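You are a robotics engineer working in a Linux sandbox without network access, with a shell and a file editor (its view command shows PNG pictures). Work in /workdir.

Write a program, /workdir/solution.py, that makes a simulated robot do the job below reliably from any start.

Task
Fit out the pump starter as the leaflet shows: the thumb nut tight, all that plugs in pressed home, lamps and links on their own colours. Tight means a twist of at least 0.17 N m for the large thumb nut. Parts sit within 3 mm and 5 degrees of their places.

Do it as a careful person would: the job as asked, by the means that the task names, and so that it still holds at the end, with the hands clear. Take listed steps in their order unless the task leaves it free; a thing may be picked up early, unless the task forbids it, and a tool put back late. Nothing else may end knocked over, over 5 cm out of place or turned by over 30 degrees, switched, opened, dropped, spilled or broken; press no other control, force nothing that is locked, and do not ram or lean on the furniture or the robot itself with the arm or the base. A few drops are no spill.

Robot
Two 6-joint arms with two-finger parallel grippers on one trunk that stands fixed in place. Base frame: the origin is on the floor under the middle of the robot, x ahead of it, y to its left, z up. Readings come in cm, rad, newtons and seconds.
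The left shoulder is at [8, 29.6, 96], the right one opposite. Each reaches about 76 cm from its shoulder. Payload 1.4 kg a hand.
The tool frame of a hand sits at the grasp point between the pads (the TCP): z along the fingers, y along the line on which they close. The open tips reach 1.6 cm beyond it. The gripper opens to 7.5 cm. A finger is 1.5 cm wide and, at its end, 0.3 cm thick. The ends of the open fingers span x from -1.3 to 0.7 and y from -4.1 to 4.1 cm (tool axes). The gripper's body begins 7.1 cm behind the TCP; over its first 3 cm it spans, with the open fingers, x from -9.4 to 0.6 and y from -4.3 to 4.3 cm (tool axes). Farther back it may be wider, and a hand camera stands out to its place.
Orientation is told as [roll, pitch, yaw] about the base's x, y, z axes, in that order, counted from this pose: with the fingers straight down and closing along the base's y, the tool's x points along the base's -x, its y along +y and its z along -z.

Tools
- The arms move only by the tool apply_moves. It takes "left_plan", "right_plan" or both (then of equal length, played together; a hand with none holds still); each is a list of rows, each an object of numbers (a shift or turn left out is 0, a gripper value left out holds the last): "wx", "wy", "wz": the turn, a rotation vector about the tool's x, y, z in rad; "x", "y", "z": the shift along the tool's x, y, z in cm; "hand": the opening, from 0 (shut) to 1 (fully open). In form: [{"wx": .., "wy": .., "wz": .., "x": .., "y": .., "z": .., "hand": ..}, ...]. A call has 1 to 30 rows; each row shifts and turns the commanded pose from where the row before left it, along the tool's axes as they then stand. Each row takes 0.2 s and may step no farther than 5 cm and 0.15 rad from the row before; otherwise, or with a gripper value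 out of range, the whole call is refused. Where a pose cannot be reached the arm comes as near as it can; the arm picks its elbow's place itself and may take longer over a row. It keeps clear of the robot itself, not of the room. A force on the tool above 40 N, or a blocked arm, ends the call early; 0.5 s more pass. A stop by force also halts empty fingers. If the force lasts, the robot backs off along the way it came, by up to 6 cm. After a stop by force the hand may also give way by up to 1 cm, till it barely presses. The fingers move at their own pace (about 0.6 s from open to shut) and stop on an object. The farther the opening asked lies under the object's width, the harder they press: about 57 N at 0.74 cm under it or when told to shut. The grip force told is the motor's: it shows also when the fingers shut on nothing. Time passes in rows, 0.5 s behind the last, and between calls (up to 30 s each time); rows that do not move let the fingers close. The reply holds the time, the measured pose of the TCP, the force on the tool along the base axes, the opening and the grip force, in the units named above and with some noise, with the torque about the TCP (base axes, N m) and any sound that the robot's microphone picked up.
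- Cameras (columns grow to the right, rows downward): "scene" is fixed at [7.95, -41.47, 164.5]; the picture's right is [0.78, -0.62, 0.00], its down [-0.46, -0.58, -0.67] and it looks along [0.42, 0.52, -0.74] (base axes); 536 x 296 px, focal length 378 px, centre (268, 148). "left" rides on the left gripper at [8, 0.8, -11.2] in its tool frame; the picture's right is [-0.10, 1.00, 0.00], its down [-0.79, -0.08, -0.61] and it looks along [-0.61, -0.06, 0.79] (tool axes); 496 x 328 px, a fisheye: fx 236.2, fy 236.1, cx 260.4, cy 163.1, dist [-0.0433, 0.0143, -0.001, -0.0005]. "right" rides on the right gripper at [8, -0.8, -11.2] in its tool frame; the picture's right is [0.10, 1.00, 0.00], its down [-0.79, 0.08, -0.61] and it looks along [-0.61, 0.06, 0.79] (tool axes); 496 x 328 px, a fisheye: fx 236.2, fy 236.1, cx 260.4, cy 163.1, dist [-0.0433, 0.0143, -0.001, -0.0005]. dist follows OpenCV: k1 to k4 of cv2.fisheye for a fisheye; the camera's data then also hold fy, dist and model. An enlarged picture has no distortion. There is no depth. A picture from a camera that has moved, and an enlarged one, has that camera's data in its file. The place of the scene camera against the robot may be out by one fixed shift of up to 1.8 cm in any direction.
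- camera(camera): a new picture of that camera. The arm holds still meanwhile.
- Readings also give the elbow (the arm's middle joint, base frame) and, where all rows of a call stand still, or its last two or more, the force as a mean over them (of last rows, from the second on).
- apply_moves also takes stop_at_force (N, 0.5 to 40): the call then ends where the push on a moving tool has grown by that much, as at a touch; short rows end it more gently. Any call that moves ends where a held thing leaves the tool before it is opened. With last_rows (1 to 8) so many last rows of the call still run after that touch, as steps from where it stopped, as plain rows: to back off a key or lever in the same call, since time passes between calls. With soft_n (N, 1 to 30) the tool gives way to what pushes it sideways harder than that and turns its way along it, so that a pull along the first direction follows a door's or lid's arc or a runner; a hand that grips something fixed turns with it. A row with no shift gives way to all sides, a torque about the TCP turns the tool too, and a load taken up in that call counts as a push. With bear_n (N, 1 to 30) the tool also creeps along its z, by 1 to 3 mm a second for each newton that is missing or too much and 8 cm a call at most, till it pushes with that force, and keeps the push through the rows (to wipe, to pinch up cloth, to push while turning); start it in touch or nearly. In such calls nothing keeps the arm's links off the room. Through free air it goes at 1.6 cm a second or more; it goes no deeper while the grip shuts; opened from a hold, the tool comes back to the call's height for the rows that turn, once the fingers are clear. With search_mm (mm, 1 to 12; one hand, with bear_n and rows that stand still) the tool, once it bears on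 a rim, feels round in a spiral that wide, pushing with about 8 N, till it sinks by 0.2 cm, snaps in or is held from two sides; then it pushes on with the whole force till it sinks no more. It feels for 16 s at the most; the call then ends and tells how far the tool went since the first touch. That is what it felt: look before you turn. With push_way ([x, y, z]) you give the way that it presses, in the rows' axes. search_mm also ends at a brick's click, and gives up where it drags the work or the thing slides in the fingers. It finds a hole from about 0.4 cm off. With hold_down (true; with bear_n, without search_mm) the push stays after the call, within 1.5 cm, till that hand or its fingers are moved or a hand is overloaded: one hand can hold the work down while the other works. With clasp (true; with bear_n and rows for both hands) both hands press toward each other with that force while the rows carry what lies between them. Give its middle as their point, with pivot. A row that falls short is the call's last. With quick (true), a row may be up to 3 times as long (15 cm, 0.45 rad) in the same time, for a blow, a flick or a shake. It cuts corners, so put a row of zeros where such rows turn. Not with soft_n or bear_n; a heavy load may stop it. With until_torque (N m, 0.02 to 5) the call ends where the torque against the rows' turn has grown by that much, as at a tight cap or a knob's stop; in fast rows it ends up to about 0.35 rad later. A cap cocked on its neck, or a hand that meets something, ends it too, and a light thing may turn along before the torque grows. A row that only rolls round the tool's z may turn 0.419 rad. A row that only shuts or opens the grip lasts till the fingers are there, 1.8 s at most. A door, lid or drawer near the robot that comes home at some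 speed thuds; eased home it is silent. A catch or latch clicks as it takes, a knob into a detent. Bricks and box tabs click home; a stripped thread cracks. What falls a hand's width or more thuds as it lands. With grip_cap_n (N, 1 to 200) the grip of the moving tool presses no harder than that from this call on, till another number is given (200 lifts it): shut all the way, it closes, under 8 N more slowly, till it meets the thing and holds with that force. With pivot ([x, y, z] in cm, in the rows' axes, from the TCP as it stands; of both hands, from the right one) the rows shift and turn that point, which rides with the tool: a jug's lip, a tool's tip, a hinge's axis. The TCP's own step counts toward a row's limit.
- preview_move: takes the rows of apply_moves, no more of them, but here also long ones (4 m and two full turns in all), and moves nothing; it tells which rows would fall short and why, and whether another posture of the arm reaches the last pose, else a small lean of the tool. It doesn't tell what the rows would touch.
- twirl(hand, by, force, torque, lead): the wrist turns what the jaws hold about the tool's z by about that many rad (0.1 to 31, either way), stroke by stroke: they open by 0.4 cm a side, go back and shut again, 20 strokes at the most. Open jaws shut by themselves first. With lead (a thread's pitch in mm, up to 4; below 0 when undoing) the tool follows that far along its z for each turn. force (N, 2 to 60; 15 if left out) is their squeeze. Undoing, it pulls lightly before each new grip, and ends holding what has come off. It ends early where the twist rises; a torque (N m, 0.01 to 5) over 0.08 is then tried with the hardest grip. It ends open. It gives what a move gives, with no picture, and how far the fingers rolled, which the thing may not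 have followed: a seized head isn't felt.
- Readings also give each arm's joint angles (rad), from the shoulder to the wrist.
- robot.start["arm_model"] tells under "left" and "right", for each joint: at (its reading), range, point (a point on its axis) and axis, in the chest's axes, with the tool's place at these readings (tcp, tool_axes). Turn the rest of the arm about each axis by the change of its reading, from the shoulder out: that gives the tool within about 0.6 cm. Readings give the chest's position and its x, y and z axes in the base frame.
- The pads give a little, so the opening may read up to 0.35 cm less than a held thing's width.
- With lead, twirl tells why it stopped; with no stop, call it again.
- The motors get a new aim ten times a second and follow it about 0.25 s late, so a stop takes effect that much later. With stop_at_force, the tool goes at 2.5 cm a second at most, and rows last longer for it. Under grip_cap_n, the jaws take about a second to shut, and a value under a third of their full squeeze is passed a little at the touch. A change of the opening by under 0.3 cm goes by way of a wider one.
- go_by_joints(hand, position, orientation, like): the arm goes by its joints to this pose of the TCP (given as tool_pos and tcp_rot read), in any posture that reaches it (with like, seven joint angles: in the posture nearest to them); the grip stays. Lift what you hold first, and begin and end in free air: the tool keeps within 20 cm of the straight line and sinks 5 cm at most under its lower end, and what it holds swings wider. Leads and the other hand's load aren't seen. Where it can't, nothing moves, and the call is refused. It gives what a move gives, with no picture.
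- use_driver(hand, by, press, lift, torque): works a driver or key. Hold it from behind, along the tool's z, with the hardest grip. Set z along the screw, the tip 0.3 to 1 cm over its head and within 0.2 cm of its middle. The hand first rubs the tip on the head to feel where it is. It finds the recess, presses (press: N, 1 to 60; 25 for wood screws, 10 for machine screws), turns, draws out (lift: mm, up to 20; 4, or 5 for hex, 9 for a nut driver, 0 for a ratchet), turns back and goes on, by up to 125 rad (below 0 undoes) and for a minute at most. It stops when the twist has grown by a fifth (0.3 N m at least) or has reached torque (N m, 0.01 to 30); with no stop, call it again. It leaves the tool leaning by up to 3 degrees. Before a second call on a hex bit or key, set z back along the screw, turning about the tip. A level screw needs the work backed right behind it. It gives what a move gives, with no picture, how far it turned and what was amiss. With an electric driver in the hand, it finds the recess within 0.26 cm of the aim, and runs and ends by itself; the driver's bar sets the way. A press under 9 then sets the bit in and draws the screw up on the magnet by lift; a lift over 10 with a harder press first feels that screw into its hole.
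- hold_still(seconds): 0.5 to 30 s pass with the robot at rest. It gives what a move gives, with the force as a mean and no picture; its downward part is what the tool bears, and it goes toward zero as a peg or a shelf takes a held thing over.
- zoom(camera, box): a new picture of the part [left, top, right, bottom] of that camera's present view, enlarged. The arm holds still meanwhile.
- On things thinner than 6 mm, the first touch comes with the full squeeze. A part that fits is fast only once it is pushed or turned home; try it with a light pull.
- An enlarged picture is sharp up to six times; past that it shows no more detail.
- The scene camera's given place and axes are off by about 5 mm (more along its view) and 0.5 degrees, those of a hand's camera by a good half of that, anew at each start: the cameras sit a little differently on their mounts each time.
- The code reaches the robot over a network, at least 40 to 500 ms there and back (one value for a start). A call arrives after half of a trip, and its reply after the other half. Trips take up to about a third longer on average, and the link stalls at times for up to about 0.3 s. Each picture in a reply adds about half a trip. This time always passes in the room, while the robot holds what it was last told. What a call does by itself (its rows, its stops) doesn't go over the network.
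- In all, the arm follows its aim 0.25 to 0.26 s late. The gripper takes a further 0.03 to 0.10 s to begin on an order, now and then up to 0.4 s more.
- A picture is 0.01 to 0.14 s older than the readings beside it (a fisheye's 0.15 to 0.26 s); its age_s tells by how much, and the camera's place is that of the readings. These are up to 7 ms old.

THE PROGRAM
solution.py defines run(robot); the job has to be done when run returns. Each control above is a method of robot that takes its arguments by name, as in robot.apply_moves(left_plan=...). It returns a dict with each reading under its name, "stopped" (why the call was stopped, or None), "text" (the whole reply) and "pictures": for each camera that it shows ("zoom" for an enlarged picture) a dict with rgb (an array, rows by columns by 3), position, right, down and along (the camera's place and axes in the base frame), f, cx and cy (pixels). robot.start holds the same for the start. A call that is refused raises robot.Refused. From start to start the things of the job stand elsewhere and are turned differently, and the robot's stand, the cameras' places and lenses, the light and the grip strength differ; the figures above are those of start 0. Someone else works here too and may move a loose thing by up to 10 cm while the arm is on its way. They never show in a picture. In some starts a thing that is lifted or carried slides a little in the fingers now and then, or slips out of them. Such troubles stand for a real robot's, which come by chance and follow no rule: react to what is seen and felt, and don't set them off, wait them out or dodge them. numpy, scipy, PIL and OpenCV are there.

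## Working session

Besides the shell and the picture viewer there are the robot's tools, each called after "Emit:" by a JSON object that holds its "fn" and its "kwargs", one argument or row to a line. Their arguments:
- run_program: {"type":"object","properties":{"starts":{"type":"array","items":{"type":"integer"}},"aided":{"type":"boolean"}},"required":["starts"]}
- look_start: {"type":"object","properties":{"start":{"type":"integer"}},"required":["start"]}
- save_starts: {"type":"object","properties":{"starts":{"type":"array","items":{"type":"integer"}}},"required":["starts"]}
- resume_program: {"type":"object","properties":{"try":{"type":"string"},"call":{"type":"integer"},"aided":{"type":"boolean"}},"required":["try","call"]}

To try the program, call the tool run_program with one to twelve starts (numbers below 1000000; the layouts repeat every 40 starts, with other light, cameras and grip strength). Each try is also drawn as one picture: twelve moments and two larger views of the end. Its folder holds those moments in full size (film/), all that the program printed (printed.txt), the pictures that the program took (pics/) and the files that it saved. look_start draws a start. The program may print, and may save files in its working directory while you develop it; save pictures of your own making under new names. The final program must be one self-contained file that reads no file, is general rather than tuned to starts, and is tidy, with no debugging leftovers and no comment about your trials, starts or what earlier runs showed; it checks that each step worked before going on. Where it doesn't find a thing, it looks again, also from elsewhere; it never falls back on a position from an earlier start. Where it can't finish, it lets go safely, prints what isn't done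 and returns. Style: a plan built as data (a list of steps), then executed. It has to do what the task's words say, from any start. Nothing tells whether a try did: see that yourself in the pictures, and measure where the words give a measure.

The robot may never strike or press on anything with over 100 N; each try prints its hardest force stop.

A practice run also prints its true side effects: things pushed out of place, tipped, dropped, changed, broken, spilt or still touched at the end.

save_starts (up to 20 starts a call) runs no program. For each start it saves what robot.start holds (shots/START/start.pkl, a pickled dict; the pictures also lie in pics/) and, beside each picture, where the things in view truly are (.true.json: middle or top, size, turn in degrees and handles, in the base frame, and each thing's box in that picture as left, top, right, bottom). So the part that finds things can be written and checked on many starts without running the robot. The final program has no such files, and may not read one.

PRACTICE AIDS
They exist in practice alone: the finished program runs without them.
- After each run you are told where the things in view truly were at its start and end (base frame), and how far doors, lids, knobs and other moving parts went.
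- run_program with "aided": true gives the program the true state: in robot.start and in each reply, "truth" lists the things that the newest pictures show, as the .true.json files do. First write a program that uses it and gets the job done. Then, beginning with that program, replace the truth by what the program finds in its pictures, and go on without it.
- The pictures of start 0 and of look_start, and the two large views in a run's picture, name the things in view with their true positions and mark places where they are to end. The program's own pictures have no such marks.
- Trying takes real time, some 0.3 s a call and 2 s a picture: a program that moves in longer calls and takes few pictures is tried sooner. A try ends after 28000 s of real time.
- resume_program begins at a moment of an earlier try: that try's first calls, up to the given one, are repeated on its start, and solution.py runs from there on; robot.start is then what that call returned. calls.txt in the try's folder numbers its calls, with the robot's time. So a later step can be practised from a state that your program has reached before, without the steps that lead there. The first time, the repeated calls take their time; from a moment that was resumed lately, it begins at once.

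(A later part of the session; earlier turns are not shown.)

```bash
cd /workdir && cat src/g_bench.py
```

```text
# ---------------------------------------------------------------- what is where

CELL = 0.2
GRID_ORIGIN = np.array([5.0, -60.0])
GRID_SHAPE = (500, 600)
GOOD_FIT = 0.5
SHAKY, STEADY = 8 * DEG, 18 * DEG
LOOKOUTS = [("left", 34, 20, 0), ("right", 34, -10, 0), ("left", 38, 26, 15), ("right", 40, -16, -5),
            ("left", 40, 12, -12), ("right", 38, -4, 15), ("left", 30, 16, 0), ("right", 30, -14, -15)]


def cells_of(points):
    cells = ((points[..., :2] - GRID_ORIGIN) / CELL + 0.5).astype(np.int32)
    return np.clip(cells[..., 0], 0, GRID_SHAPE[0] - 1), np.clip(cells[..., 1], 0, GRID_SHAPE[1] - 1)


def disc(radius):
    size = 2 * round(radius / CELL) + 1
    return cv2.getStructuringElement(cv2.MORPH_ELLIPSE, (size, size))


def opened(cells, radius):
    """The cells without their specks and slivers."""
    return cv2.morphologyEx(cells.astype(np.uint8), cv2.MORPH_OPEN, disc(radius))


def levelled(frame, like):
    """The frame set down the way that `like` rests, keeping its own place and heading."""
    change = frame[:3, :3] @ like[:3, :3].T
    heading = math.atan2(change[1, 0] - change[0, 1], change[0, 0] + change[1, 1])
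    return pose(turn([0, 0, heading]) @ like[:3, :3], np.r_[frame[:2, 3], like[2, 3]])


def points_of(body, frame):
    return carry(frame, np.concatenate([solid.points for solid in body.solids]))


def ball_of(body, frame, margin):
    """The middle of a body at this pose, and a radius that takes it in with a margin."""
    points = points_of(body, frame)
    middle = (points.min(0) + points.max(0)) / 2
    return middle, norm(points - middle, axis=1).max() + margin


def facing_ahead(thing, frame):
    """The rest looks the same both ways round; this is the turn that makes its pose face away from the robot."""
    return yaws(2)[int(thing.name == "strap rest" and frame[0, 0] < 0)]


def is_carried(thing):
    return thing.holder is not None and (isinstance(thing.holder, Hand) or is_carried(thing.holder))


class Bench:
    """The things on the table as last seen, and the ways of seeing them."""

    def __init__(self, robot):
        self.things = make_kit()
        self.board = self.things["board"]
        self.hands = {side: Hand(robot, side) for side in ("left", "right")}
        self.table_votes = np.full(GRID_SHAPE, -1, np.float32)
        self.ground = np.zeros(GRID_SHAPE, np.float32)
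        self.shunned = []

    @property
    def level(self):
        return self.board.local[2, 3]

    def riders(self, thing):
        return [other for other in self.things.values() if other.holder is thing]

    def assembly(self, thing):
        return joined(thing.body, *(moved(rider.body, rider.local) for rider in self.riders(thing)))

    def known(self, without=None):
        """The things whose places are known, less one of them and what lies on that."""
        return [thing for thing in self.things.values()
                if thing.pose is not None and (without is None or without not in (thing, thing.holder))]

    def terrain(self, *without, extra=()):
        standing = [thing for thing in self.known() if thing not in without and not is_carried(thing)]
        return Terrain(self.ground, standing + list(extra), self.shunned)

    def nearest_base(self, frame):
        """The board, block or rest that is nearest to being under this pose."""
        spot = np.r_[frame[:2, 3], self.level + 0.65]
        return min((thing for thing in self.known() if thing.is_base and not is_carried(thing)),
                   key=lambda base: base.body.solids[0].gap(carry(inv(base.pose), spot)))

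    def lodge(self, part, frame):
        """Notes that a part lies at this pose: flat on the table, or else on the nearest base."""
        flat = any(norm(frame[2, 2:] - raised(rest, self.level)[2, 2:]) < 0.05 for rest in resting_poses(part, SHAKY))
        frame = frame @ facing_ahead(part, frame)
        part.holder = None if flat else self.nearest_base(frame)
        part.local = frame if flat else inv(part.holder.pose) @ frame

    def lose(self, part):
        """Notes that a part may now lie anywhere, and any way up."""
        if not isinstance(part.holder, Hand) and part.pose is not None:
            part.last_rest = part.pose
        part.holder = part.local = None
        part.astray, part.set_down = True, spins(part.folds)

    def surroundings(self, hand, without):
        """Whatever else the hand's camera may see, with poses in the camera frame."""
        cam_room = inv(hand.camera)
        return [(thing.body, cam_room @ thing.pose) for thing in self.known(without)] + hand.gripper_view()

    def fit(self, hand, picture, thing, guess, shift, angle, strides=COARSE):
        """Fits a thing, with all that is on it, near a pose in the room; the doubts count along the room's axes."""
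        doubt = doubt_about(pose(guess[:3, :3].T), shift, angle)
        return fit_surely(picture, self.assembly(thing), inv(hand.camera) @ guess, doubt,
                          self.surroundings(hand, thing), strides)

    def accept(self, hand, thing, fit, like, expected=False):
        """Places a thing that rests like the given pose, and learns from it where the hand truly is."""
        seen = levelled(hand.camera @ fit.pose, like)
        change = difference(seen, like)
        expected = expected and norm(change[:2]) < 2.5 and abs(change[5]) < 6 * DEG
        shift, yaw = (5.0, 1.0) if not expected else (0.0, 0.0) if thing is self.board else (0.5, 3 * DEG)
        doubt = 4 * fit.doubt + doubt_about(pose(seen[:3, :3].T), [shift, shift, 0.03], [0.1 * DEG, 0.1 * DEG, yaw])
        lever = adjoint(hand.mount @ fit.pose)
        hand.errors.learn(hand.read, (like if expected else seen) @ inv(hand.mount @ fit.pose), lever @ doubt @ lever.T)
        if shift:
            thing.local = levelled(hand.camera @ fit.pose, like)

    def track(self, hand, picture, thing, shift=0.6, angle=2 * DEG):
        """Measures a thing that stands about where it was; tells whether it is there."""
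        for strides in (COARSE, (16, 12, 8) + COARSE):
            fit = self.fit(hand, picture, thing, thing.local, [shift, shift, 0.6 * shift], [angle, angle, 2 * angle], strides)
            LOG("track", hand.side, thing.name, round(fit.quality, 2), fit.count, difference(thing.local, hand.camera @ fit.pose))  # DEV
            SHOW([picture], self.assembly(thing), fit, self.surroundings(hand, thing), thing.name)  # DEV
            if fit.quality > GOOD_FIT and fit.count > 12:
                self.accept(hand, thing, fit, thing.local, True)
                return True
            shift *= 2
        return False

    def prominence(self, hand, picture, thing):
        """How many samples of a thing's edges should show in the picture; none if most of it is out of sight."""
        body, frame = self.assembly(thing), inv(hand.camera) @ thing.pose
        count = len(visible_edges(picture, body, frame, self.surroundings(hand, thing)).points)
        whole = len(body_edges(body, inv(frame)[:3, 3], 7.0 / picture.f).points)
        return count if count > 20 and count > min(0.6 * whole, 0.15 * whole + 90) else 0

    def review(self, hand, picture):
        """Measures again all that should show in the picture, and looks for what is not where it was."""
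        placed = [thing for thing in self.things.values() if thing.holder is None and thing.local is not None]
        for count, thing in sorted(((self.prominence(hand, picture, t), t) for t in placed), key=lambda item: -item[0]):
            if count and not self.track(hand, picture, thing) and thing is not self.board:
                thing.local = None
        for thing in self.missing():
            (self.search_astray if thing.astray else self.search)(hand, picture, thing)

    def missing(self):
        return [thing for thing in self.things.values() if thing.holder is None and thing.local is None]

    def search(self, hand, picture, thing):
        """Looks for an upright thing anywhere on the table in one picture; tells whether it was found."""
        body = self.assembly(thing)
        hidden = covered(picture, self.surroundings(hand, thing), 0.15)
        rests = yaws(1 if thing.is_round else int(18 + 3.5 * radius_of(body)))
        unsure = not hand.errors.sightings
        levels = [self.level] if self.board.local is not None else hand.arm.base[2] - np.arange(13, 32, 6)
        guesses = [guess for level in levels
                   for guess in search_ground(picture, hand.camera, body, rests, lambda _: level, hidden, hidden)]
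        guesses = distinct(sorted(guesses, key=lambda guess: -guess.score), 4,
                           lambda one, other: near(one.pose, other.pose, 1.5, 0.5))
        shift, angle = (2.5, 5 * DEG) if unsure else ([1, 1, 0.3], np.array([0.7, 0.7, 8]) * DEG)
        fits = [(self.fit(hand, picture, thing, guess, shift, angle, (4, 3, 2, 2, 1, 1)), score, guess)
                for score, guess in guesses]
        LOG("search", hand.side, thing.name, [(round(float(s), 2), round(float(f.quality), 2), f.count, g[:3, 3].round(1).tolist()) for f, s, g in fits])  # DEV
        fits = [entry for entry in fits if entry[0].quality > GOOD_FIT and entry[0].count > 8]
        if not fits:
            return False
        fit, _, guess = max(fits, key=lambda entry: entry[0].quality + entry[1])
        fit, guess = fit._replace(pose=fit.pose @ facing_ahead(thing, guess)), guess @ facing_ahead(thing, guess)
        SHOW([picture], body, fit, self.surroundings(hand, thing), thing.name)  # DEV
        if self.board.local is None:
            seen = hand.pose @ hand.mount @ fit.pose
            tilt = turn_vector(levelled(seen, guess)[:3, :3] @ seen[:3, :3].T)
            seen = offset_by(hand.pose, np.r_[0, 0, 0, tilt]) @ hand.mount @ fit.pose
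            guess = raised(guess, seen[2, 3] - guess[2, 3])
            thing.local = levelled(seen, guess)
        if thing is self.board and unsure:
            lever = adjoint(hand.mount @ fit.pose)
            hand.errors.learn(hand.read, thing.local @ inv(hand.mount @ fit.pose), 4 * lever @ fit.doubt @ lever.T)
        else:
            self.accept(hand, thing, fit, guess)
        return True

    def likely_poses(self, hand, picture, part):
        """The poses within reach, best first, in which the part seems to lie on the table or on other things."""
        others, tops = self.surroundings(hand, part), self.terrain(part).layers[..., 1]
        alike = [(Body([solid for solid in body.solids if solid.colour in colours_of(part.body)]), frame)
                 for body, frame in others]
        rests = lying_poses(part, SHAKY, int(12 + 4 * radius_of(part.body)))
        found = search_ground(picture, hand.camera, part.body, rests, lambda places: tops[cells_of(places)],
                              covered(picture, alike + hand.gripper_view(), 0.15), covered(picture, others, 0.15))
        shoulders = np.array([other.arm.base for other in self.hands.values()])
        return [frame for _, frame in sorted(found, key=lambda guess: -guess.score)
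                if frame[2, 3] < self.level + 9 and norm(frame[:3, 3] - shoulders, axis=1).min() < 80]

    def identify(self, hand, part, guess):
        """Takes a close-up of a guessed pose; returns the quality and pose of the posture that fits best there."""
        middle, radius = ball_of(part.body, guess, 2.5)
        picture = hand.look_at(middle, radius)

        def tried(frame):
            fit = self.fit(hand, picture, part, frame, 0.5, 10 * DEG)
            seen = hand.camera @ fit.pose
            LOG("astray", part.name, frame is guess, round(fit.quality, 2), fit.count, frame[:3, 3].round(1), frame[2, :3].round(1), difference(frame, seen))  # DEV
            SHOW([picture], self.assembly(part), fit, self.surroundings(hand, part), f"astray{len(LINES)}")  # DEV
            rests = near(seen, levelled(seen, frame), 0.7, 12 * DEG)
            score = fit.quality + 0.08 * math.log(fit.count / 50 + 0.01) - 0.15 * min(abs(seen[2, 3] - frame[2, 3]), 0.6)
            return Guess(score * (fit.count > 17), levelled(seen, frame) if rests else seen)

        best = tried(guess)
        if best.score < 0.8:
            close = [frame for frame in self.likely_poses(hand, picture, part) if norm(frame[:3, 3] - middle) < radius]
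            rivals = distinct(close, 8, lambda one, other: same_posture(part, one, other))
            rival = max(map(tried, rivals), key=lambda found: found.score, default=best)
            best = rival if rival.score > best.score + 0.06 else best
        return best

    def recheck(self, hand, part):
        """Makes sure of the place and posture of a part that may have toppled; tells whether it is there."""
        found = self.identify(hand, part, part.pose)
        if found.score > GOOD_FIT:
            self.lodge(part, found.pose)
        return found.score > GOOD_FIT

    def search_astray(self, hand, picture, part):
        """Looks for a part in any posture, with a close-up of each likely place."""
        guesses = distinct(self.likely_poses(hand, picture, part), 3, lambda one, other: near(one, other, 3.5, 4))
        guesses += [guess for guess in (part.last_rest, self.board.pose @ part.seat) if guess is not None]
        best = Guess(0.6, None)
        for guess in guesses:
            if best.score < 0.8 and picture.shows(picture.pixels(carry(inv(hand.camera), guess[:3, 3]))):
                best = max(best, self.identify(hand, part, guess), key=lambda found: found.score)
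        if best.pose is not None:
            self.lodge(part, best.pose)

    def balance(self, hand, picture):
        """Sets the hand's colour gains by the table, which fills most of the upper part of a lookout's picture."""
        rgb = picture.smooth[:picture.size[1] // 2:3, ::3].reshape(-1, 3)
        features = colour_features(rgb) * [1, 1, 0.25]
        middle = np.median(features, 0)
        for _ in range(4):
            alike = norm(features - middle, axis=1) < 0.08
            middle = np.median(features[alike], 0) if alike.any() else middle
        hand.gain = TABLE_RGB / np.median(rgb[alike] if alike.any() else rgb, 0)
        picture.set_gain(hand.gain)

    def map_table(self, hand, picture):
        """Notes which cells show as table top or as known things, and which as something else."""
        grid = np.stack(np.meshgrid(*map(np.arange, GRID_SHAPE), indexing="ij"), -1) * CELL + GRID_ORIGIN
        pixels = picture.pixels(carry(inv(hand.camera), np.dstack([grid, np.full(GRID_SHAPE, self.level)])))
        things = [(thing.body, inv(hand.camera) @ thing.pose) for thing in self.known()]
        votes = sample(np.maximum(picture.material(TABLE, 2.0), covered(picture, things, 0.2)), pixels)
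        self.table_votes = np.maximum(self.table_votes, np.where(picture.shows(pixels), votes, -1))
        self.ground = self.level + self.strange_heights()

    def table_area(self):
        """The cells inside the outline of all that was seen as table top."""
        bare = opened(self.table_votes > 0.5, 1.0)
        outline = max(cv2.findContours(bare, cv2.RETR_EXTERNAL, cv2.CHAIN_APPROX_SIMPLE)[0], key=cv2.contourArea)
        return cv2.fillConvexPoly(np.zeros_like(bare), cv2.convexHull(outline), 1)

    def strange_heights(self):
        """How high unknown things may stand: as heaps on the table, as walls past its far and side edges."""
        strange, table = (self.table_votes >= 0) & (self.table_votes < 0.5), self.table_area()
        heaps = 2 * CELL * cv2.distanceTransform(opened(strange & (table > 0), 2.0), cv2.DIST_L2, 3)
        open_side = np.maximum.accumulate(cv2.dilate(table, disc(1.0))[::-1])[::-1]
        return np.maximum(np.minimum(heaps, 20), 80 * opened(strange & (open_side == 0), 1.5))

    def take_stock(self, hand):
        """From a lookout: measures the board and whatever else is in view."""
        picture = hand.look(np.array([0, -0.18, 1.0]), 120)
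        if not hand.errors.sightings:
            self.balance(hand, picture)
            if not self.search(hand, picture, self.board):
                return
        self.review(hand, picture)
        self.map_table(hand, picture)
```

```bash
cd /workdir && cat src/h_plan.py
```

```text
# ---------------------------------------------------------------- room to move, and ways to hold a part

def skin(body, spacing):
    """Points all over the body's solids, about `spacing` apart."""
    found = []
    for solid in body.solids:
        for corners in solid.points[ConvexHull(solid.points).simplices]:
            count = math.ceil(norm(corners - np.roll(corners, 1, 0), axis=1).max() / spacing * 2)
            low, high = np.triu_indices(count + 1)
            found.append(np.c_[low, high - low, count - high] / count @ corners)
    points = np.concatenate(found)
    return points[np.unique((points / spacing).round(), axis=0, return_index=True)[1]]


def gripper_probes():
    """Points on the gripper: x, y, z, 1, the share of the opening by which they move, and a margin."""
    fingers, bulk = (np.r_[points_of(body, np.eye(4)), skin(body, spacing)]
                     for body, spacing in ((fingers_at(0), 0.8), (PALM, 1.9)))
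    edges = np.linspace(FINGER_TIP, FINGER_KINK, 6)[1:-1].reshape(-1, 3)
    fingers, bulk = np.r_[fingers, edges, edges * [1, -1, 1]], np.r_[bulk, skin(CAMERA_STALK, 1.9)]
    probes = np.r_[np.c_[fingers, np.ones(len(fingers)), np.sign(fingers[:, 1]) / 2, np.clip(-0.1 * fingers[:, 2], 0, 1)],
                   np.c_[bulk, np.tile([1, 0, 0.8], (len(bulk), 1))]]
    probes[:, 5] += 0.12 * np.maximum(-1.7 - probes[:, 0], 0)
    return probes


PROBES = gripper_probes()
LINE_OF_SIGHT = np.linspace([8, 0, -11.2, 1, 0, 0], [2.2, 0, 0.2, 1, 0, 0], 14)


def probe_places(tools, widths, probes=PROBES):
    frames = np.concatenate([tools[:, :3], tools[:, :3, 1:2] * np.reshape(widths, (-1, 1, 1))], 2)
    return (np.float32(frames).reshape(-1, 5) @ np.float32(probes[:, :5]).T).reshape(len(tools), 3, -1).transpose(0, 2, 1)


class Terrain:
    """The height of whatever stands on the table, grown sideways by several radii, and tool poses to shun."""
    RADII = (0.0, 0.2, 0.4, 0.8, 1.2, 2.0)

    def __init__(self, ground, things, shunned=()):
        self.shunned = shunned
        heights = np.array(ground, np.float32)
        for thing in things:
            for solid in thing.body.solids:
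                points = carry(thing.pose, solid.points)
                slim = np.ptp(points[:, :2], axis=0).max() < 0.45 and np.ptp(points[:, 2]) > 2
                flat = (points[:, None, :2] + ring_of(0, 0, solid.bevel + 0.3 * slim, 8)).reshape(-1, 2)
                outline = cv2.convexHull(((flat - GRID_ORIGIN)[:, ::-1] * 16 / CELL).astype(np.int32))
                patch = cv2.fillConvexPoly(np.zeros(GRID_SHAPE, np.uint8), outline, 1, shift=4)
                heights[patch > 0] = np.maximum(heights[patch > 0], points[:, 2].max() + solid.bevel)
        self.layers = np.dstack([cv2.dilate(heights, disc(radius)) for radius in self.RADII])

    def clearance(self, tools, widths, probes=PROBES):
        """For each tool pose, how far the probes stay from everything; below zero where they cut in."""
        gaps = []
        for first in range(0, len(tools), 500):
            points = probe_places(tools[first:first + 500], np.broadcast_to(widths, len(tools))[first:first + 500], probes)
            above = points[..., 2:] - self.layers[cells_of(points)]
            aside = np.hypot(np.maximum(above[..., 1:], 0), np.float32(self.RADII[1:]) - CELL / 2)
            aside[above[..., 1:] >= above[..., :-1]] = np.inf
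            gaps.append((np.minimum(above[..., 0], aside.min(-1)) - probes[:, 5]).min(1))
        return np.concatenate(gaps)


Grasps = namedtuple("Grasps", "tools widths costs")


@functools.cache
def grasps_of(part):
    """All tool poses in the part's frame at which only the pads touch it."""
    found = []
    for pinch in part.pinches:
        for axis in [pinch.axis] if part.is_round else [pinch.axis, -pinch.axis]:
            down = unit(axis * axis[2] - UP)
            for angle in np.arange(-180, 180, 5) * DEG:
                rotation = np.c_[np.cross(axis, down), axis, down] @ turn([0, angle, 0])
                found += [(pose(rotation, pinch.centre - rotation[:, 2] * (FINGER_END - depth)), pinch.width,
                           pinch.cost + 0.6 * (max(pinch.depths) - depth)) for depth in pinch.depths]
    tools, widths, costs = map(np.array, zip(*found))
    free = np.ones((3, len(tools)), bool)
    for row, sink in zip(free, (0, 0.12, 0.3)):
        for chunk in np.array_split(np.arange(len(tools)), len(tools) // 50):
            points = probe_places(raised(tools[chunk], -sink), widths[chunk] + 0.1 + sink)
            row[chunk] = (np.min([solid.gap(points) for solid in part.body.solids], 0) > 0.3 * PROBES[:, 5] - 0.03).all(1)
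    usable = free[0] & free[1]
    return Grasps(tools[usable], widths[usable], (costs + 0.5 * ~free[2])[usable])


def present_grasp(part):
    return Grasps(inv(part.local)[None], np.array([part.holder.width]), np.zeros(1))


def same_posture(part, one, other):
    """Tells whether the part has the same side up at both poses."""
    return abs(one[2, 2] - other[2, 2]) < 0.3 if part.is_round else one[2, :3] @ other[2, :3] > 0.9


@functools.cache
def resting_poses(part, tilt):
    """The ways in which the part lies on a level plane and bears this tilt, its middle above the origin."""
    points = np.concatenate([(solid.points[:, None] + solid.bevel * np.r_[np.eye(3), -np.eye(3)]).reshape(-1, 3)
                             for solid in part.body.solids])
    sizes = [ConvexHull(solid.points).volume for solid in part.body.solids]
    middle = np.average([solid.centre for solid in part.body.solids], 0, sizes)
    planes, found = ConvexHull(points).equations, []
    for plane in sorted(planes, key=lambda plane: -(plane[:3] @ middle + plane[3])):
        normal, height = plane[:3], -(plane[:3] @ middle + plane[3])
        rotation = Rotation.align_vectors([-UP], [normal])[0].as_matrix()
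        if any(same_posture(part, rotation, other) for other in found):
            continue
        lying = (points - middle) @ rotation.T
        tipped = turn(ring_of(0, 0, tilt, 12) @ np.eye(2, 3))[:, 2] @ lying.T
        if (-tipped.min(1) > height - 0.01).all():
            found.append(pose(rotation, height * UP - rotation @ middle))
    return found


def lying_poses(part, tilt, headings):
    """The resting poses, turned to so many headings where that makes a difference."""
    return [spin @ rest for rest in resting_poses(part, tilt)
            for spin in yaws(1 if part.is_round and abs(rest[2, 2]) > 0.99 else headings)]


def strain(hand, tools, margin=0.0):
    """How awkward each true tool pose is for the arm; inf beyond its reach, less a margin from 0 to 1."""
    reach, spare = hand.arm.slack(hand.errors.reads(tools, 2))
    cost = 6 * np.exp(-np.maximum(reach, 0) / 1.3) + 2 * np.exp(-8 * np.maximum(spare, 0))
    return np.where((reach > Arm.LEAST_REACH + 0.3 * margin) & (spare > 0.02 + 0.05 * margin), cost, np.inf)


def within_reach(hand, tool):
    """The tool pose, drawn back toward the shoulder as far as an easy reach demands."""
    for pull in np.arange(0, 8, 0.5):
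        drawn = upright(*(pull * unit(hand.arm.base[:2] - tool[:2, 3]))) @ tool
        if strain(hand, drawn[None], 1)[0] < 1.2:
            return drawn
    return tool


def stance_costs(hand, terrain, tools, openings, lift, margin):
    """The cost of working at each tool pose, with each of its openings, coming down from `lift` above it."""
    tilts = np.arccos(np.clip(-tools[:, 2, 2], -1, 1))
    costs = np.where(tilts < 75 * DEG, (tilts / (60 * DEG)) ** 2, np.inf)
    for height in (0, lift):
        alive = np.isfinite(costs)
        if alive.any():
            costs[alive] += strain(hand, raised(tools[alive], height), margin) / 2
    gaps, least = np.where(np.isfinite(costs), np.inf, -1), 0.15 * margin - 0.1
    for widths in openings:
        alive = gaps > least
        if alive.any():
            gaps[alive] = np.minimum(gaps[alive], terrain.clearance(tools[alive], widths[alive]))
    costs += np.where(gaps > least, 4 * np.maximum(0.8 - gaps, 0) ** 2, np.inf)
    alive = np.isfinite(costs)
    if alive.any():
        costs[alive] += np.clip(0.3 - 0.5 * terrain.clearance(tools[alive], 0, LINE_OF_SIGHT), 0, 1)
    for shunned in terrain.shunned:
        turned = np.sum((tools[:, :3, :3] - shunned[:3, :3]) ** 2, (1, 2)) / 2
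        costs += 3 * np.exp(-turned / (20 * DEG) ** 2) * (norm(tools[:, :3, 3] - shunned[:3, 3], axis=1) < 4)
    return costs


Stop = namedtuple("Stop", "place lift onward is_goal sweep", defaults=[0.0, 0.0, False, 1])


def swept(costs, length):
    """With a row of costs for each spin: the cost of turning from there clockwise through so many of them."""
    passed = np.array([np.roll(costs, k, 0) for k in range(length)])
    return (passed.mean(0) + passed.max(0)) / 2


def best_stances(hand, terrain, stop, turns, grasps, margin, wanted=True):
    """For each wanted grasp of a part at this stop: the cost of the best stance, and which spin gives it."""
    angles, wider, costs = np.transpose(turns)
    level_enough = wider[:, None] * np.abs(grasps.tools[:, 2, 1]) < 0.08
    spin, grasp = np.nonzero(level_enough & wanted)
    costs = np.where(level_enough & wanted, costs[:, None], np.inf)
    if len(spin):
        tools = stop.place @ np.array([upright(0, 0, 0, angle) for angle in angles])[spin] @ grasps.tools[grasp]
        shares = np.linspace(1, 0, 4 if wider.any() else 2)
        openings = [grasps.widths[grasp] + share * (1.0 + wider[spin]) for share in shares]
        costs[spin, grasp] += stance_costs(hand, terrain, tools, openings, stop.lift + 2, margin)
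    costs = swept(costs, stop.sweep) + stop.onward
    return costs.min(0), costs.argmin(0)


Stroke = namedtuple("Stroke", "cost hand grasp places")


def best_stroke(hand, terrain, seat, grasps):
    """The easiest way to turn a round part clockwise in its seat, by a quarter turn if there is room for that."""
    places = seat @ np.array(yaws(36))
    tools = (places[:, None] @ grasps.tools).reshape(-1, 4, 4)
    costs = stance_costs(hand, terrain, tools, [np.tile(grasps.widths + 1.8, 36)], 2.0, 1.0)
    costs = costs.reshape(36, -1) + grasps.costs
    strokes = []
    for length in (10, 7, 4):
        total = swept(costs, length) + 0.5 * (10 - length)
        first, best = np.unravel_index(total.argmin(), total.shape)
        strokes.append(Stroke(total.min(), hand, grasps.tools[best], places[first - np.arange(length)]))
    return min(strokes, key=lambda stroke: stroke.cost)


Slide = namedtuple("Slide", "cost hand tool shift")


def fingertip_poses(hand, spot):
    """Tool poses, leaned and rolled in many ways, at which an edge of the shut fingers' ends rests on the spot."""
    heading = math.atan2(spot[1] - hand.arm.base[1], spot[0] - hand.arm.base[0])
    for yaw, pitch, roll in itertools.product((-20, 0, 20), range(20, 75, 5), (-90, 0, 90)):
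        rotation = tool_rotation(heading + yaw * DEG, pitch * DEG) @ turn([0, 0, roll * DEG])
        corners = np.r_[FINGER_TIP, np.multiply(FINGER_TIP, [1, -1, 1])] @ rotation.T
        yield pose(rotation, spot - corners[corners[:, 2] < corners[:, 2].min() + 0.02].mean(0))


def best_slide(hand, before, beside, spots, lag, shift):
    """The easiest way to press on a part, by `lag` behind one of the spots, and shift it over the table.

    The terrain `before` has the part in it, the one `beside` has not.
    """
    tools = upright(*-lag * unit(shift)) @ np.array([tool for spot in spots for tool in fingertip_poses(hand, spot)])
    shut = [np.zeros(len(tools))]
    costs = np.max([stance_costs(hand, beside, upright(*share * shift) @ tools, shut, 1, 0.3) for share in (0, 0.5, 1)], 0)
    costs += stance_costs(hand, before, raised(tools, 0.7), shut, 1, 0.3)
    return Slide(costs.min(), hand, tools[costs.argmin()], shift)


Move = namedtuple("Move", "cost hand stance swivel width opening")


class Route:
    """Finds the grasps that take a part to one of its goals, if need be by way of places where it is taken anew."""
    EASY, REGRASP, MOST_CHANGES = 4.0, 1.5, 3

    def __init__(self, part, hands, terrain, goals, stopovers=()):
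        self.part, self.hands, self.terrain, self.stopovers = part, list(hands.values()), terrain, stopovers
        self.grasps, self.stops = grasps_of(part), goals
        self.margin, self.changes = 1.0, 0

    def stances(self, stop, turns, wanted):
        """Costs and spins, with a row for each hand and a column for each grasp."""
        wanted = np.broadcast_to(wanted, (len(self.hands), len(self.grasps.costs)))
        found = [best_stances(hand, self.terrain, stop, turns, self.grasps, self.margin, row)
                 for hand, row in zip(self.hands, wanted)]
        return [np.array(field) for field in zip(*found)]

    def onward(self, wanted=True):
        return self.grasps.costs + np.min([self.stances(stop, self.part.set_down, wanted)[0] for stop in self.stops], 0)

    def cost_from(self, frame, onward):
        """The least cost of taking the part from this pose, given each hand's and grasp's onward cost."""
        return (self.stances(Stop(frame, 1.0), self.part.take_up, np.isfinite(onward))[0] + onward).min()

    def deepen(self):
        """Allows for one more change of grasp; tells whether it did."""
        if self.changes == self.MOST_CHANGES or not self.stopovers:
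            return False
        onward = self.onward()
        stops = [stop._replace(onward=stop.onward + self.REGRASP + self.cost_from(stop.place, onward))
                 for stop in self.stopovers]
        self.stops = [stop for stop in self.stops if stop.is_goal] + [stop for stop in stops if stop.onward < np.inf]
        self.changes += 1
        return True

    def first_move(self):
        """The best way to take the part from where it lies toward the stops known so far."""
        first, turns = self.stances(Stop(self.part.pose, 1.0), self.part.take_up, True)
        total = first + self.onward(np.isfinite(first))
        side, best = np.unravel_index(total.argmin(), total.shape)
        spin, width = self.part.take_up[turns[side, best]], self.grasps.widths[best]
        swivel, opening = upright(0, 0, 0, spin.angle), width + 1.0 + spin.wider
        return Move(total.min(), self.hands[side], swivel @ self.grasps.tools[best], swivel, width, opening)

    def taking(self):
        """How to take the part, with room to spare if that can be had."""
        for self.margin in (1.0, 0.2):
            move, self.changes = self.first_move(), 0
            while not move.cost < (np.inf if self.changes else self.EASY) and self.deepen():
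                move = self.first_move()
            if move.cost < np.inf:
                return move
        raise Trouble("no grasp leads to its place")

    def best_stop(self, stops):
        """The best of these stops for the part as it sits in the fingers, and its pose there; None if none will do."""
        part = self.part
        found = [best_stances(part.holder, self.terrain, stop, part.set_down, present_grasp(part), 0) for stop in stops]
        stop, ((cost,), (spin,)) = min(zip(stops, found), key=lambda entry: entry[1][0][0])
        LOG("placing", stop.is_goal, cost, len(stops))  # DEV
        return (stop, stop.place @ upright(0, 0, 0, part.set_down[spin].angle)) if cost < np.inf else None

    def placing(self):
        """Where to put the held part: on toward its goal if possible, else anywhere safe."""
        found = self.best_stop(self.stops)
        while not found and self.deepen():
            found = self.best_stop(self.stops)
        return found or self.parking()

    def parking(self):
        """A safe place for the held part; that is best where it came from, unless it has pins to find their holes."""
        found = self.best_stop([Stop(self.part.last_rest, 0.0, 10 if self.part.is_plug else -5), *self.stopovers])
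        if not found:
            raise Trouble("there is no place for it as it sits in the fingers")
        return found


def find_path(hand, terrain, target, probes, keep_level):
    """Tool poses to pass through on the way to the target, clear of everything and within reach."""
    def detour(frame, lift, pull):
        return upright(*(pull * unit(hand.arm.base[:2] - frame[:2, 3])), lift) @ frame

    start, best = hand.pose, (np.inf, None)
    halfway = (start[:3, 3] + target[:3, 3]) / 2 - hand.arm.base
    heading = math.atan2(halfway[1], halfway[0])
    home = upright(*hand.arm.base[:2], 0, heading) @ pose(tool_rotation(0, 25 * DEG), (40, 0, hand.arm.base[2]))
    routes = [[target]]
    for lift, pull in itertools.product((2, 5, 9, 13), (0, 2, 5, 10)):
        highest = max(start[2, 3], target[2, 3])
        for rises in ((lift, lift), (lift - 2 + highest - start[2, 3], lift - 2 + highest - target[2, 3])):
            out, back = detour(start, rises[0], pull), detour(target, rises[1], pull)
            routes += [[out, back, target]] + [[out, home, back, target]] * (pull in (0, 5) and not keep_level)
    wanted = np.minimum(terrain.clearance(np.array([start, target]), hand.width, probes) - 0.2, 2.0)
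    for route in routes:
        tools = np.array([step for pair in zip([start, *route], route) for step in between(*pair, 1.5, 0.12)])
        way = np.cumsum(norm(np.diff(np.r_[start[None], tools][:, :3, 3], axis=0), axis=1))
        cost = 0.02 * way[-1] + 0.005 * len(tools) + 0.1 * len(route)
        if cost < best[0]:
            cost += strain(hand, tools).mean() / 2
        if cost < best[0]:
            room = np.minimum(2.0, np.minimum(wanted[0] + 0.25 * way, wanted[1] + 0.25 * (way[-1] - way)))
            cost += 3 * np.maximum(room - terrain.clearance(tools, hand.width, probes), 0).max()
        if cost < best[0]:
            best = cost, route
    if best[1] is None:
        raise Trouble("the arm has no way there")
    LOG("path", hand.side, len(best[1]), round(best[0], 2))  # DEV
    return best[1]
```

```bash
cd /workdir && cat src/c_kit.py src/b_solid.py
```

```text
# ---------------------------------------------------------------- the kit and the gripper

PIN_LENGTH = 0.9
SOCKET_TOP = 2.46
TRAY_TOP = 1.4
PLATE_TOP = 1.19
CAP_HEIGHT = 6.6
STRAP_THICKNESS = 0.6
STUD = (4.6, 4.6)
STUD_TOP = 9.3
RIB_ENDS = [(x, y, 1.7) for x in (-1.55, 1.55) for y in (-1.7, 1.7)]
ROUND = 36

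Pinch = namedtuple("Pinch", "centre axis width depths cost", defaults=[0.0])
Spin = namedtuple("Spin", "angle wider cost", defaults=[0.0, 0.0])


class Thing:
    """A rigid thing; `local` is its pose on its holder, or in the room if it stands on the table."""
    folds, astray, is_base = 1, False, True

    def __init__(self, name, body, holder=None, local=None):
        self.name, self.body, self.holder, self.local = name, body, holder, local

    @property
    def is_round(self):
        return self.folds == ROUND

    @property
    def pose(self):
        if self.holder is None:
            return self.local
        outer = self.holder.pose
        return None if outer is None else outer @ self.local


class Part(Thing):
    """A thing to fit: `seat` is its place on the board, and it begins to engage `travel` above that.

    It looks the same in `folds` turns about its own axis.
    """
    is_base = False

    def __init__(self, name, body, seat, travel, pinches, folds, holder=None, local=None):
        super().__init__(name, body, holder, local)
        self.seat, self.travel, self.pinches, self.folds = seat, travel, pinches, folds
        self.set_down = self.take_up = spins(folds if self.is_round else 1)
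        self.doubt = self.held_width = self.origin = self.last_rest = None
        self.is_plug = seat[2, 3] == SOCKET_TOP
        self.snapped = self.home = False


def spins(count):
    return [Spin(2 * math.pi * k / count) for k in range(count)]


def is_long(thing):
    return radius_of(thing.body) > 4


def pins(places, radius):
    return [drum(x, y, radius, -PIN_LENGTH, 0.1, BRASS, 0.1) for x, y in places]


def make_capacitor(name, y, radius, colour):
    can = with_glossy_top(drum(0, 0, radius, 0, CAP_HEIGHT, colour, 0.14))
    body = Body([can, drum(0, 0, 0.34, 6.4, 7.3, SHINY, 0.1)], [circle_mark(0, 0, CAP_HEIGHT - 0.02, radius - 0.07)])
    pinches = [Pinch((0, 0, z), LEFT, 2 * radius, (1.1,), cost) for z, cost in ((5.0, 0.0), (5.6, 0.4))]
    return Part(name, body, upright(STUD[0], y, PLATE_TOP), 1.8, pinches, ROUND)


def make_rest():
    """The strap's rest is a base that can also be carried, by the ends of one or both of its ribs."""
    body = Body([block(0, 0, 4.83, 9.97, 0, 0.68, WOOD, 0.02, 0.17),
                 *(block(0, y, 4.58, 0.82, 0.58, 1.7, WOOD, 0.08) for y in (-1.7, 1.7))])
    pinches = [Pinch((x, y, z), LEFT, width, (0.1, 0.25), cost) for x in (-1.95, -1.8, 1.8, 1.95) for z in (1.3, 1.45)
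               for y, width, cost in ((0, 4.22, 0.0), (-1.7, 0.82, 1.0), (1.7, 0.82, 1.0))]
    rest = Part("strap rest", body, np.eye(4), 0.0, pinches, 1)
    rest.is_base = True
    return rest


def make_strap(rest):
    rim = block(0, 0, 2.13, 8.73, 0, 1, WHITE, 0.0, 0.6).points[:20, :2]
    face = [Mark(at_height(rim, STRAP_THICKNESS - 0.02), UP, WHITE)]
    face += [circle_mark(0, y, STRAP_THICKNESS, radius) for y, radius in ((-3.2, 0.55), (0, 0.43), (3.2, 0.55))]
    body = Body([block(0, 0, 2.2, 8.8, 0, STRAP_THICKNESS, SHINY, 0.065, 0.64)], face)
    body = joined(body, moved(Body([], face), pose(FINGERS_DOWN, STRAP_THICKNESS * UP)))
    # Leaned pads meet two opposite edges of the strap, and the upper pad has the lesser overlap.
    pinches = [Pinch((0, y, 0.3), turn([0, lean, 0]) @ AHEAD, 2.2 * math.cos(lean) + 0.6 * abs(math.sin(lean)),
                     [overlap + 1.1 * abs(math.sin(lean)) - 0.3 * math.cos(lean)], (lean / (25 * DEG)) ** 2 + risk)
               for lean in np.array([-25, -20, -15, -8, 0, 8, 15, 20, 25]) * DEG
               for overlap, risk in ((0.36, 1.6), (0.54, 0.2), (0.75, 0.0)) for y in (-0.45, 0.45)]
    pinches.append(Pinch((0, 0, STRAP_THICKNESS), AHEAD, 2.2, (0.06, 0.13, 0.2), 0.5))
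    seat = upright(*STUD, PLATE_TOP + CAP_HEIGHT)
    strap = Part("strap", body, seat, STUD_TOP - seat[2, 3], pinches, 2, rest, upright(0, 0, 1.7))
    # Met askew, the loose strap turns into line with the pads as they close.
    strap.take_up = [Spin(skew, 2.2 / math.cos(skew) - 2.2 + 1.5 * abs(math.tan(skew)), (skew / (30 * DEG)) ** 2)
                     for skew in np.arange(-60, 61, 10) * DEG]
    return strap


def make_nut():
    body = Body([with_glossy_top(drum(0, 0, 1.18, 0.39, 1.4, BRASS, 0.08)), drum(0, 0, 0.87, 0, 0.44, BRASS, 0.02)],
                [circle_mark(0, 0, 1.4, 0.36), circle_mark(0, 0, 1.39, 1.14)])
    seat = upright(*STUD, PLATE_TOP + CAP_HEIGHT + STRAP_THICKNESS)
    return Part("thumb nut", body, seat, STUD_TOP - seat[2, 3],
                [Pinch((0, 0, 1.05), LEFT, 2.38, (0.3, 0.45))], ROUND)


def make_fuse(name, y, tray, slot):
    body = Body([block(0, 0, 5.0, 2.2, 0, 1.215, WHITE, 0.21), block(0, 0, 3.81, 1.61, 1.1, 3.01, WHITE, 0.31),
                 *pins([(-1.6, 0), (1.6, 0)], 0.23)])
    pinches = [Pinch((0, 0, 2.2), LEFT, 1.61, (0.4, 0.6, 0.8)), Pinch((0, 0, 2.2), AHEAD, 3.81, (0.4, 0.6), 1.0)]
    return Part(name, body, upright(3.79, y, SOCKET_TOP), PIN_LENGTH, pinches, 2,
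                tray, upright(3.61, slot, TRAY_TOP))


def make_relay(name, y, tray, slot):
    label = Mark(np.array([[-1.08, -1.11, 1.18], [-1.08, 1.11, 1.18], [-1.08, 1.11, 2.81], [-1.08, -1.11, 2.81]]),
                 -AHEAD, WHITE)
    body = Body([block(0, 0, 2.2, 2.8, 0, 0.7, BLACK, 0.08), block(0, 0, 2.16, 2.73, 0.45, 3.52, ORANGE, 0.25),
                 *pins([(x, y) for x in (-0.55, 0.55) for y in (-0.8, 0.8)], 0.14)], [label])
    pinches = [Pinch((0, 0, 2.3), axis, width, (0.9,)) for axis, width in ((LEFT, 2.73), (AHEAD, 2.16))]
    return Part(name, body, upright(-1.6, y, SOCKET_TOP), PIN_LENGTH, pinches, 1,
                tray, upright(-4.2, slot, TRAY_TOP))


def make_lamp(name, colour, y, tray, slot):
    dome = lathe(0, 0, [(0.77, 0.8), (0.77, 2.0), (0.665, 2.43), (0.43, 2.575)], colour)
    body = Body([drum(0, 0, 0.9, 0, 0.8, SHINY, 0.05), dome, *pins([(0, 0)], 0.4)])
    return Part(name, body, upright(-2.19, y, SOCKET_TOP), PIN_LENGTH,
                [Pinch((0, 0, 1.65), LEFT, 1.54, (0.35, 0.5, 0.65))], ROUND, tray, upright(3.0, slot, TRAY_TOP))


def make_link(name, colour, y, tray, slot):
    body = Body([block(0, 0, 1.18, 3.0, 0, 1.2, colour, 0.14), block(0, 0, 1.14, 2.17, 1.1, 2.41, colour, 0.18),
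                 *pins([(0, -0.95), (0, 0.95)], 0.2)])
    pinches = [Pinch((0, 0, 1.6), AHEAD, 1.16, (0.6, 0.8)), Pinch((0, 0, 0.85), LEFT, 3.0, (0.15, 0.3, 0.45), 0.3)]
    return Part(name, body, upright(-5.9, y, SOCKET_TOP), PIN_LENGTH, pinches, 2,
                tray, upright(-3.0, slot, TRAY_TOP))


def make_kit():
    """The board, the trays and the parts, by name."""
    fuse_block = Thing("fuse block", Body([block(0, 0, 15.0, 11.2, 0, TRAY_TOP, WOOD, 0.11, 0.27)]))
    lamp_block = Thing("lamp block", Body([block(0, 0, 10.4, 14.0, 0, TRAY_TOP, WOOD, 0.11, 0.27)]))
    rest = make_rest()
    fuses = [make_fuse("first fuse carrier", -4.2, fuse_block, -2.8),
             make_fuse("second fuse carrier", -8.6, fuse_block, 2.8)]
    relays = [make_relay("first relay", 3.2, fuse_block, -2.8), make_relay("second relay", 8.4, fuse_block, 2.8)]
    lamps = [make_lamp("green lamp", GREEN, -9.39, lamp_block, 4.4),
             make_lamp("yellow lamp", YELLOW, -5.49, lamp_block, -4.4),
             make_lamp("red lamp", RED, -1.59, lamp_block, 0.0)]
    links = [make_link("blue link", BLUE, -4.19, lamp_block, 0.0),
             make_link("yellow link", YELLOW, 1.01, lamp_block, 4.6),
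             make_link("red link", RED, 6.2, lamp_block, -4.6)]
    solids = [block(0, 0, 15.6, 23.58, 0.61, PLATE_TOP, PLATE, 0.14, 0.7),
              drum(STUD[0], 7.8, 2.27, 1.16, 3.0, BLACK, 0.12), drum(STUD[0], 1.4, 2.025, 1.16, 3.0, BLACK, 0.12),
              drum(*STUD, 0.29, PLATE_TOP, STUD_TOP, SHINY, 0.1)]
    solids += [block(*p.seat[:2, 3], 5.73, 2.58, 1.16, SOCKET_TOP, WHITE, 0.125) for p in fuses]
    solids += [block(*p.seat[:2, 3], 2.55, 3.15, 1.16, SOCKET_TOP, BLACK, 0.125) for p in relays]
    solids += [drum(*p.seat[:2, 3], 1.23, 1.16, SOCKET_TOP, p.body.solids[1].colour, 0.125) for p in lamps]
    solids += [block(*p.seat[:2, 3], 1.67, 3.56, 1.16, SOCKET_TOP, p.body.solids[0].colour, 0.125) for p in links]
    things = [Thing("board", Body(solids)), fuse_block, lamp_block, rest,
              make_capacitor("start capacitor", 7.8, 1.99, BLACK), make_capacitor("run capacitor", 1.4, 1.75, WHITE),
              make_strap(rest), make_nut(), *fuses, *relays, *lamps, *links]
    return {thing.name: thing for thing in things}


FINGER_END = 1.56
FINGER_TIP = [(0.48, 0.05, 1.51), (0.48, 0.25, 1.51), (-0.55, 0.05, 1.51), (-0.55, 0.25, 1.51)]
FINGER_KINK = [(0.51, 0.06, -1.21), (0.51, 0.72, -1.21), (-1.66, 0.04, 0.27), (-1.66, 0.29, 0.27)]
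FINGER_ROOT = [(0.52, 0.35, -4.5), (0.52, 2.09, -4.5), (-5.96, 0.32, -4.5), (-5.96, 1.27, -4.5)]
FINGER_BASE = [(0.52, 0.45, -7.1), (0.52, 2.9, -7.1), (-8.4, 0.45, -7.1), (-8.4, 2.9, -7.1)]
PALM = Body([block(-4.4, 0, 10.0, 9.6, -10.1, -7.1, BLACK), drum(-4.4, 0, 3.6, -21.0, -10.1, BLACK)])
CAMERA_STALK = Body([Solid(np.r_[block(8.4, 0, 2.6, 4.2, -13.2, -10.4, BLACK).points,
                                 block(-1, 0, 2.0, 3.0, -18.5, -16.0, BLACK).points], BLACK)])


def fingers_at(width):
    """Both fingers in the tool frame; their outline is exact near the tips only."""
    pieces = [(FINGER_TIP + FINGER_KINK, True), (FINGER_KINK + FINGER_ROOT, True), (FINGER_ROOT + FINGER_BASE, False)]
    return Body([Solid((np.array(points) + [0, width / 2, 0]) * [1, side, 1], BLACK, 0.05, outlined)
                 for side in (1, -1) for points, outlined in pieces])


# ---------------------------------------------------------------- solid models

class Solid:
    """A convex piece of one colour: the hull of `points`, grown by `bevel`; `glossy` points lie on a mirroring face."""

    def __init__(self, points, colour, bevel=0.0, outlined=True, glossy=False):
        self.points = np.asarray(points, float)
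        self.colour, self.bevel, self.outlined = colour, bevel, outlined
        self.glossy = np.broadcast_to(glossy, len(self.points))
        planes = ConvexHull(self.points).equations
        self.planes = planes[np.unique(planes.round(3) + 0.0, axis=0, return_index=True)[1]]
        self.planes[:, 3] -= bevel
        self.centre = (self.points.min(0) + self.points.max(0)) / 2
        self.radius = norm(self.points - self.centre, axis=1).max() + bevel

    def entry(self, eye, rays, margin=0.0):
        """How far along each unit ray from the eye the solid, grown by margin, begins; inf for a miss."""
        result = np.full(len(rays), np.inf)
        offset = self.centre - eye
        close = offset @ offset - (rays @ offset) ** 2 < (self.radius + 2 * abs(margin)) ** 2
        if close.any():
            slope = rays[close] @ self.planes[:, :3].T
            reach = -(self.planes[:, :3] @ eye + self.planes[:, 3] - margin) / np.where(slope == 0, 1e-12, slope)
            first = np.where(slope < 0, reach, 0).max(1)
            last = np.where(slope >= 0, reach, np.inf).min(1)
            result[close] = np.where(first < last, first, np.inf)
        return result

    def gap(self, points):
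        """A lower bound of each point's distance from the solid; below zero inside."""
        return (points @ self.planes[:, :3].T + self.planes[:, 3]).max(-1)

    def outline(self, eye):
        """The silhouette seen from the eye, as pairs of indices into the points."""
        along = unit(self.centre - eye)
        right = unit(np.cross(along, [0.31, 0.53, 0.79]))
        rays = self.points - eye
        depth = rays @ along
        if depth.min() < 0.5:
            return np.zeros((0, 2), int)
        flat = np.stack([rays @ right, rays @ np.cross(along, right)], 1) / depth[:, None]
        ring = cv2.convexHull((1000 * flat).astype(np.float32), returnPoints=False)[:, 0]
        return np.stack([ring, np.roll(ring, -1)], 1)


Mark = namedtuple("Mark", "points facing colour")
Body = namedtuple("Body", "solids marks", defaults=[()])


def ring_of(x, y, radius, count=32):
    angles = np.arange(count) * 2 * math.pi / count
    return np.stack([x + radius * np.cos(angles), y + radius * np.sin(angles)], 1)


def at_height(outline, z):
    return np.c_[outline, np.full(len(outline), z)]


def block(x, y, length, width, z0, z1, colour, bevel=0.0, corner=0.0):
    """An upright box, `length` along x, with rounded edges and perhaps rounder upright corners."""
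    corner = max(corner, bevel)
    outline = []
    for k, (sx, sy) in enumerate([(1, 1), (-1, 1), (-1, -1), (1, -1)]):
        for angle in np.linspace(k, k + 1, 5 if corner > bevel else 1) * math.pi / 2:
            outline.append([x + sx * (length / 2 - corner) + (corner - bevel) * math.cos(angle),
                            y + sy * (width / 2 - corner) + (corner - bevel) * math.sin(angle)])
    return Solid(np.r_[at_height(outline, z0 + bevel), at_height(outline, z1 - bevel)], colour, bevel)


def lathe(x, y, profile, colour, bevel=0.0):
    """A round piece about an upright axis; the profile lists (radius, height) before the bevel is added."""
    return Solid(np.concatenate([at_height(ring_of(x, y, r), z) for r, z in profile]), colour, bevel)


def drum(x, y, radius, z0, z1, colour, bevel=0.0):
    return lathe(x, y, [(radius - bevel, z0 + bevel), (radius - bevel, z1 - bevel)], colour, bevel)


def with_glossy_top(solid):
    heights = solid.points[:, 2]
    return Solid(solid.points, solid.colour, solid.bevel, glossy=heights == heights.max())


def circle_mark(x, y, z, radius, colour=SHINY):
    return Mark(at_height(ring_of(x, y, radius, 24), z), UP, colour)


def moved(body, frame):
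    solids = [Solid(carry(frame, s.points), s.colour, s.bevel, s.outlined, s.glossy) for s in body.solids]
    return Body(solids, [Mark(carry(frame, m.points), frame[:3, :3] @ m.facing, m.colour) for m in body.marks])


def joined(*bodies):
    return Body([s for b in bodies for s in b.solids], [m for b in bodies for m in b.marks])


def first_hits(scene, eye, rays, margin=0.0, skip=None):
    """For rays from the eye into a list of (body, pose): the distance to the first solid and its colour."""
    depth, colour = np.full(len(rays), np.inf), np.full(len(rays), -1)
    for body, frame in scene:
        local_eye, local_rays = carry(inv(frame), eye), rays @ frame[:3, :3]
        for solid in body.solids:
            entry = solid.entry(local_eye, local_rays, margin)
            if skip is not None:
                entry[skip == id(solid)] = np.inf
            nearer = entry < depth
            depth[nearer], colour[nearer] = entry[nearer], solid.colour
    return depth, colour
```

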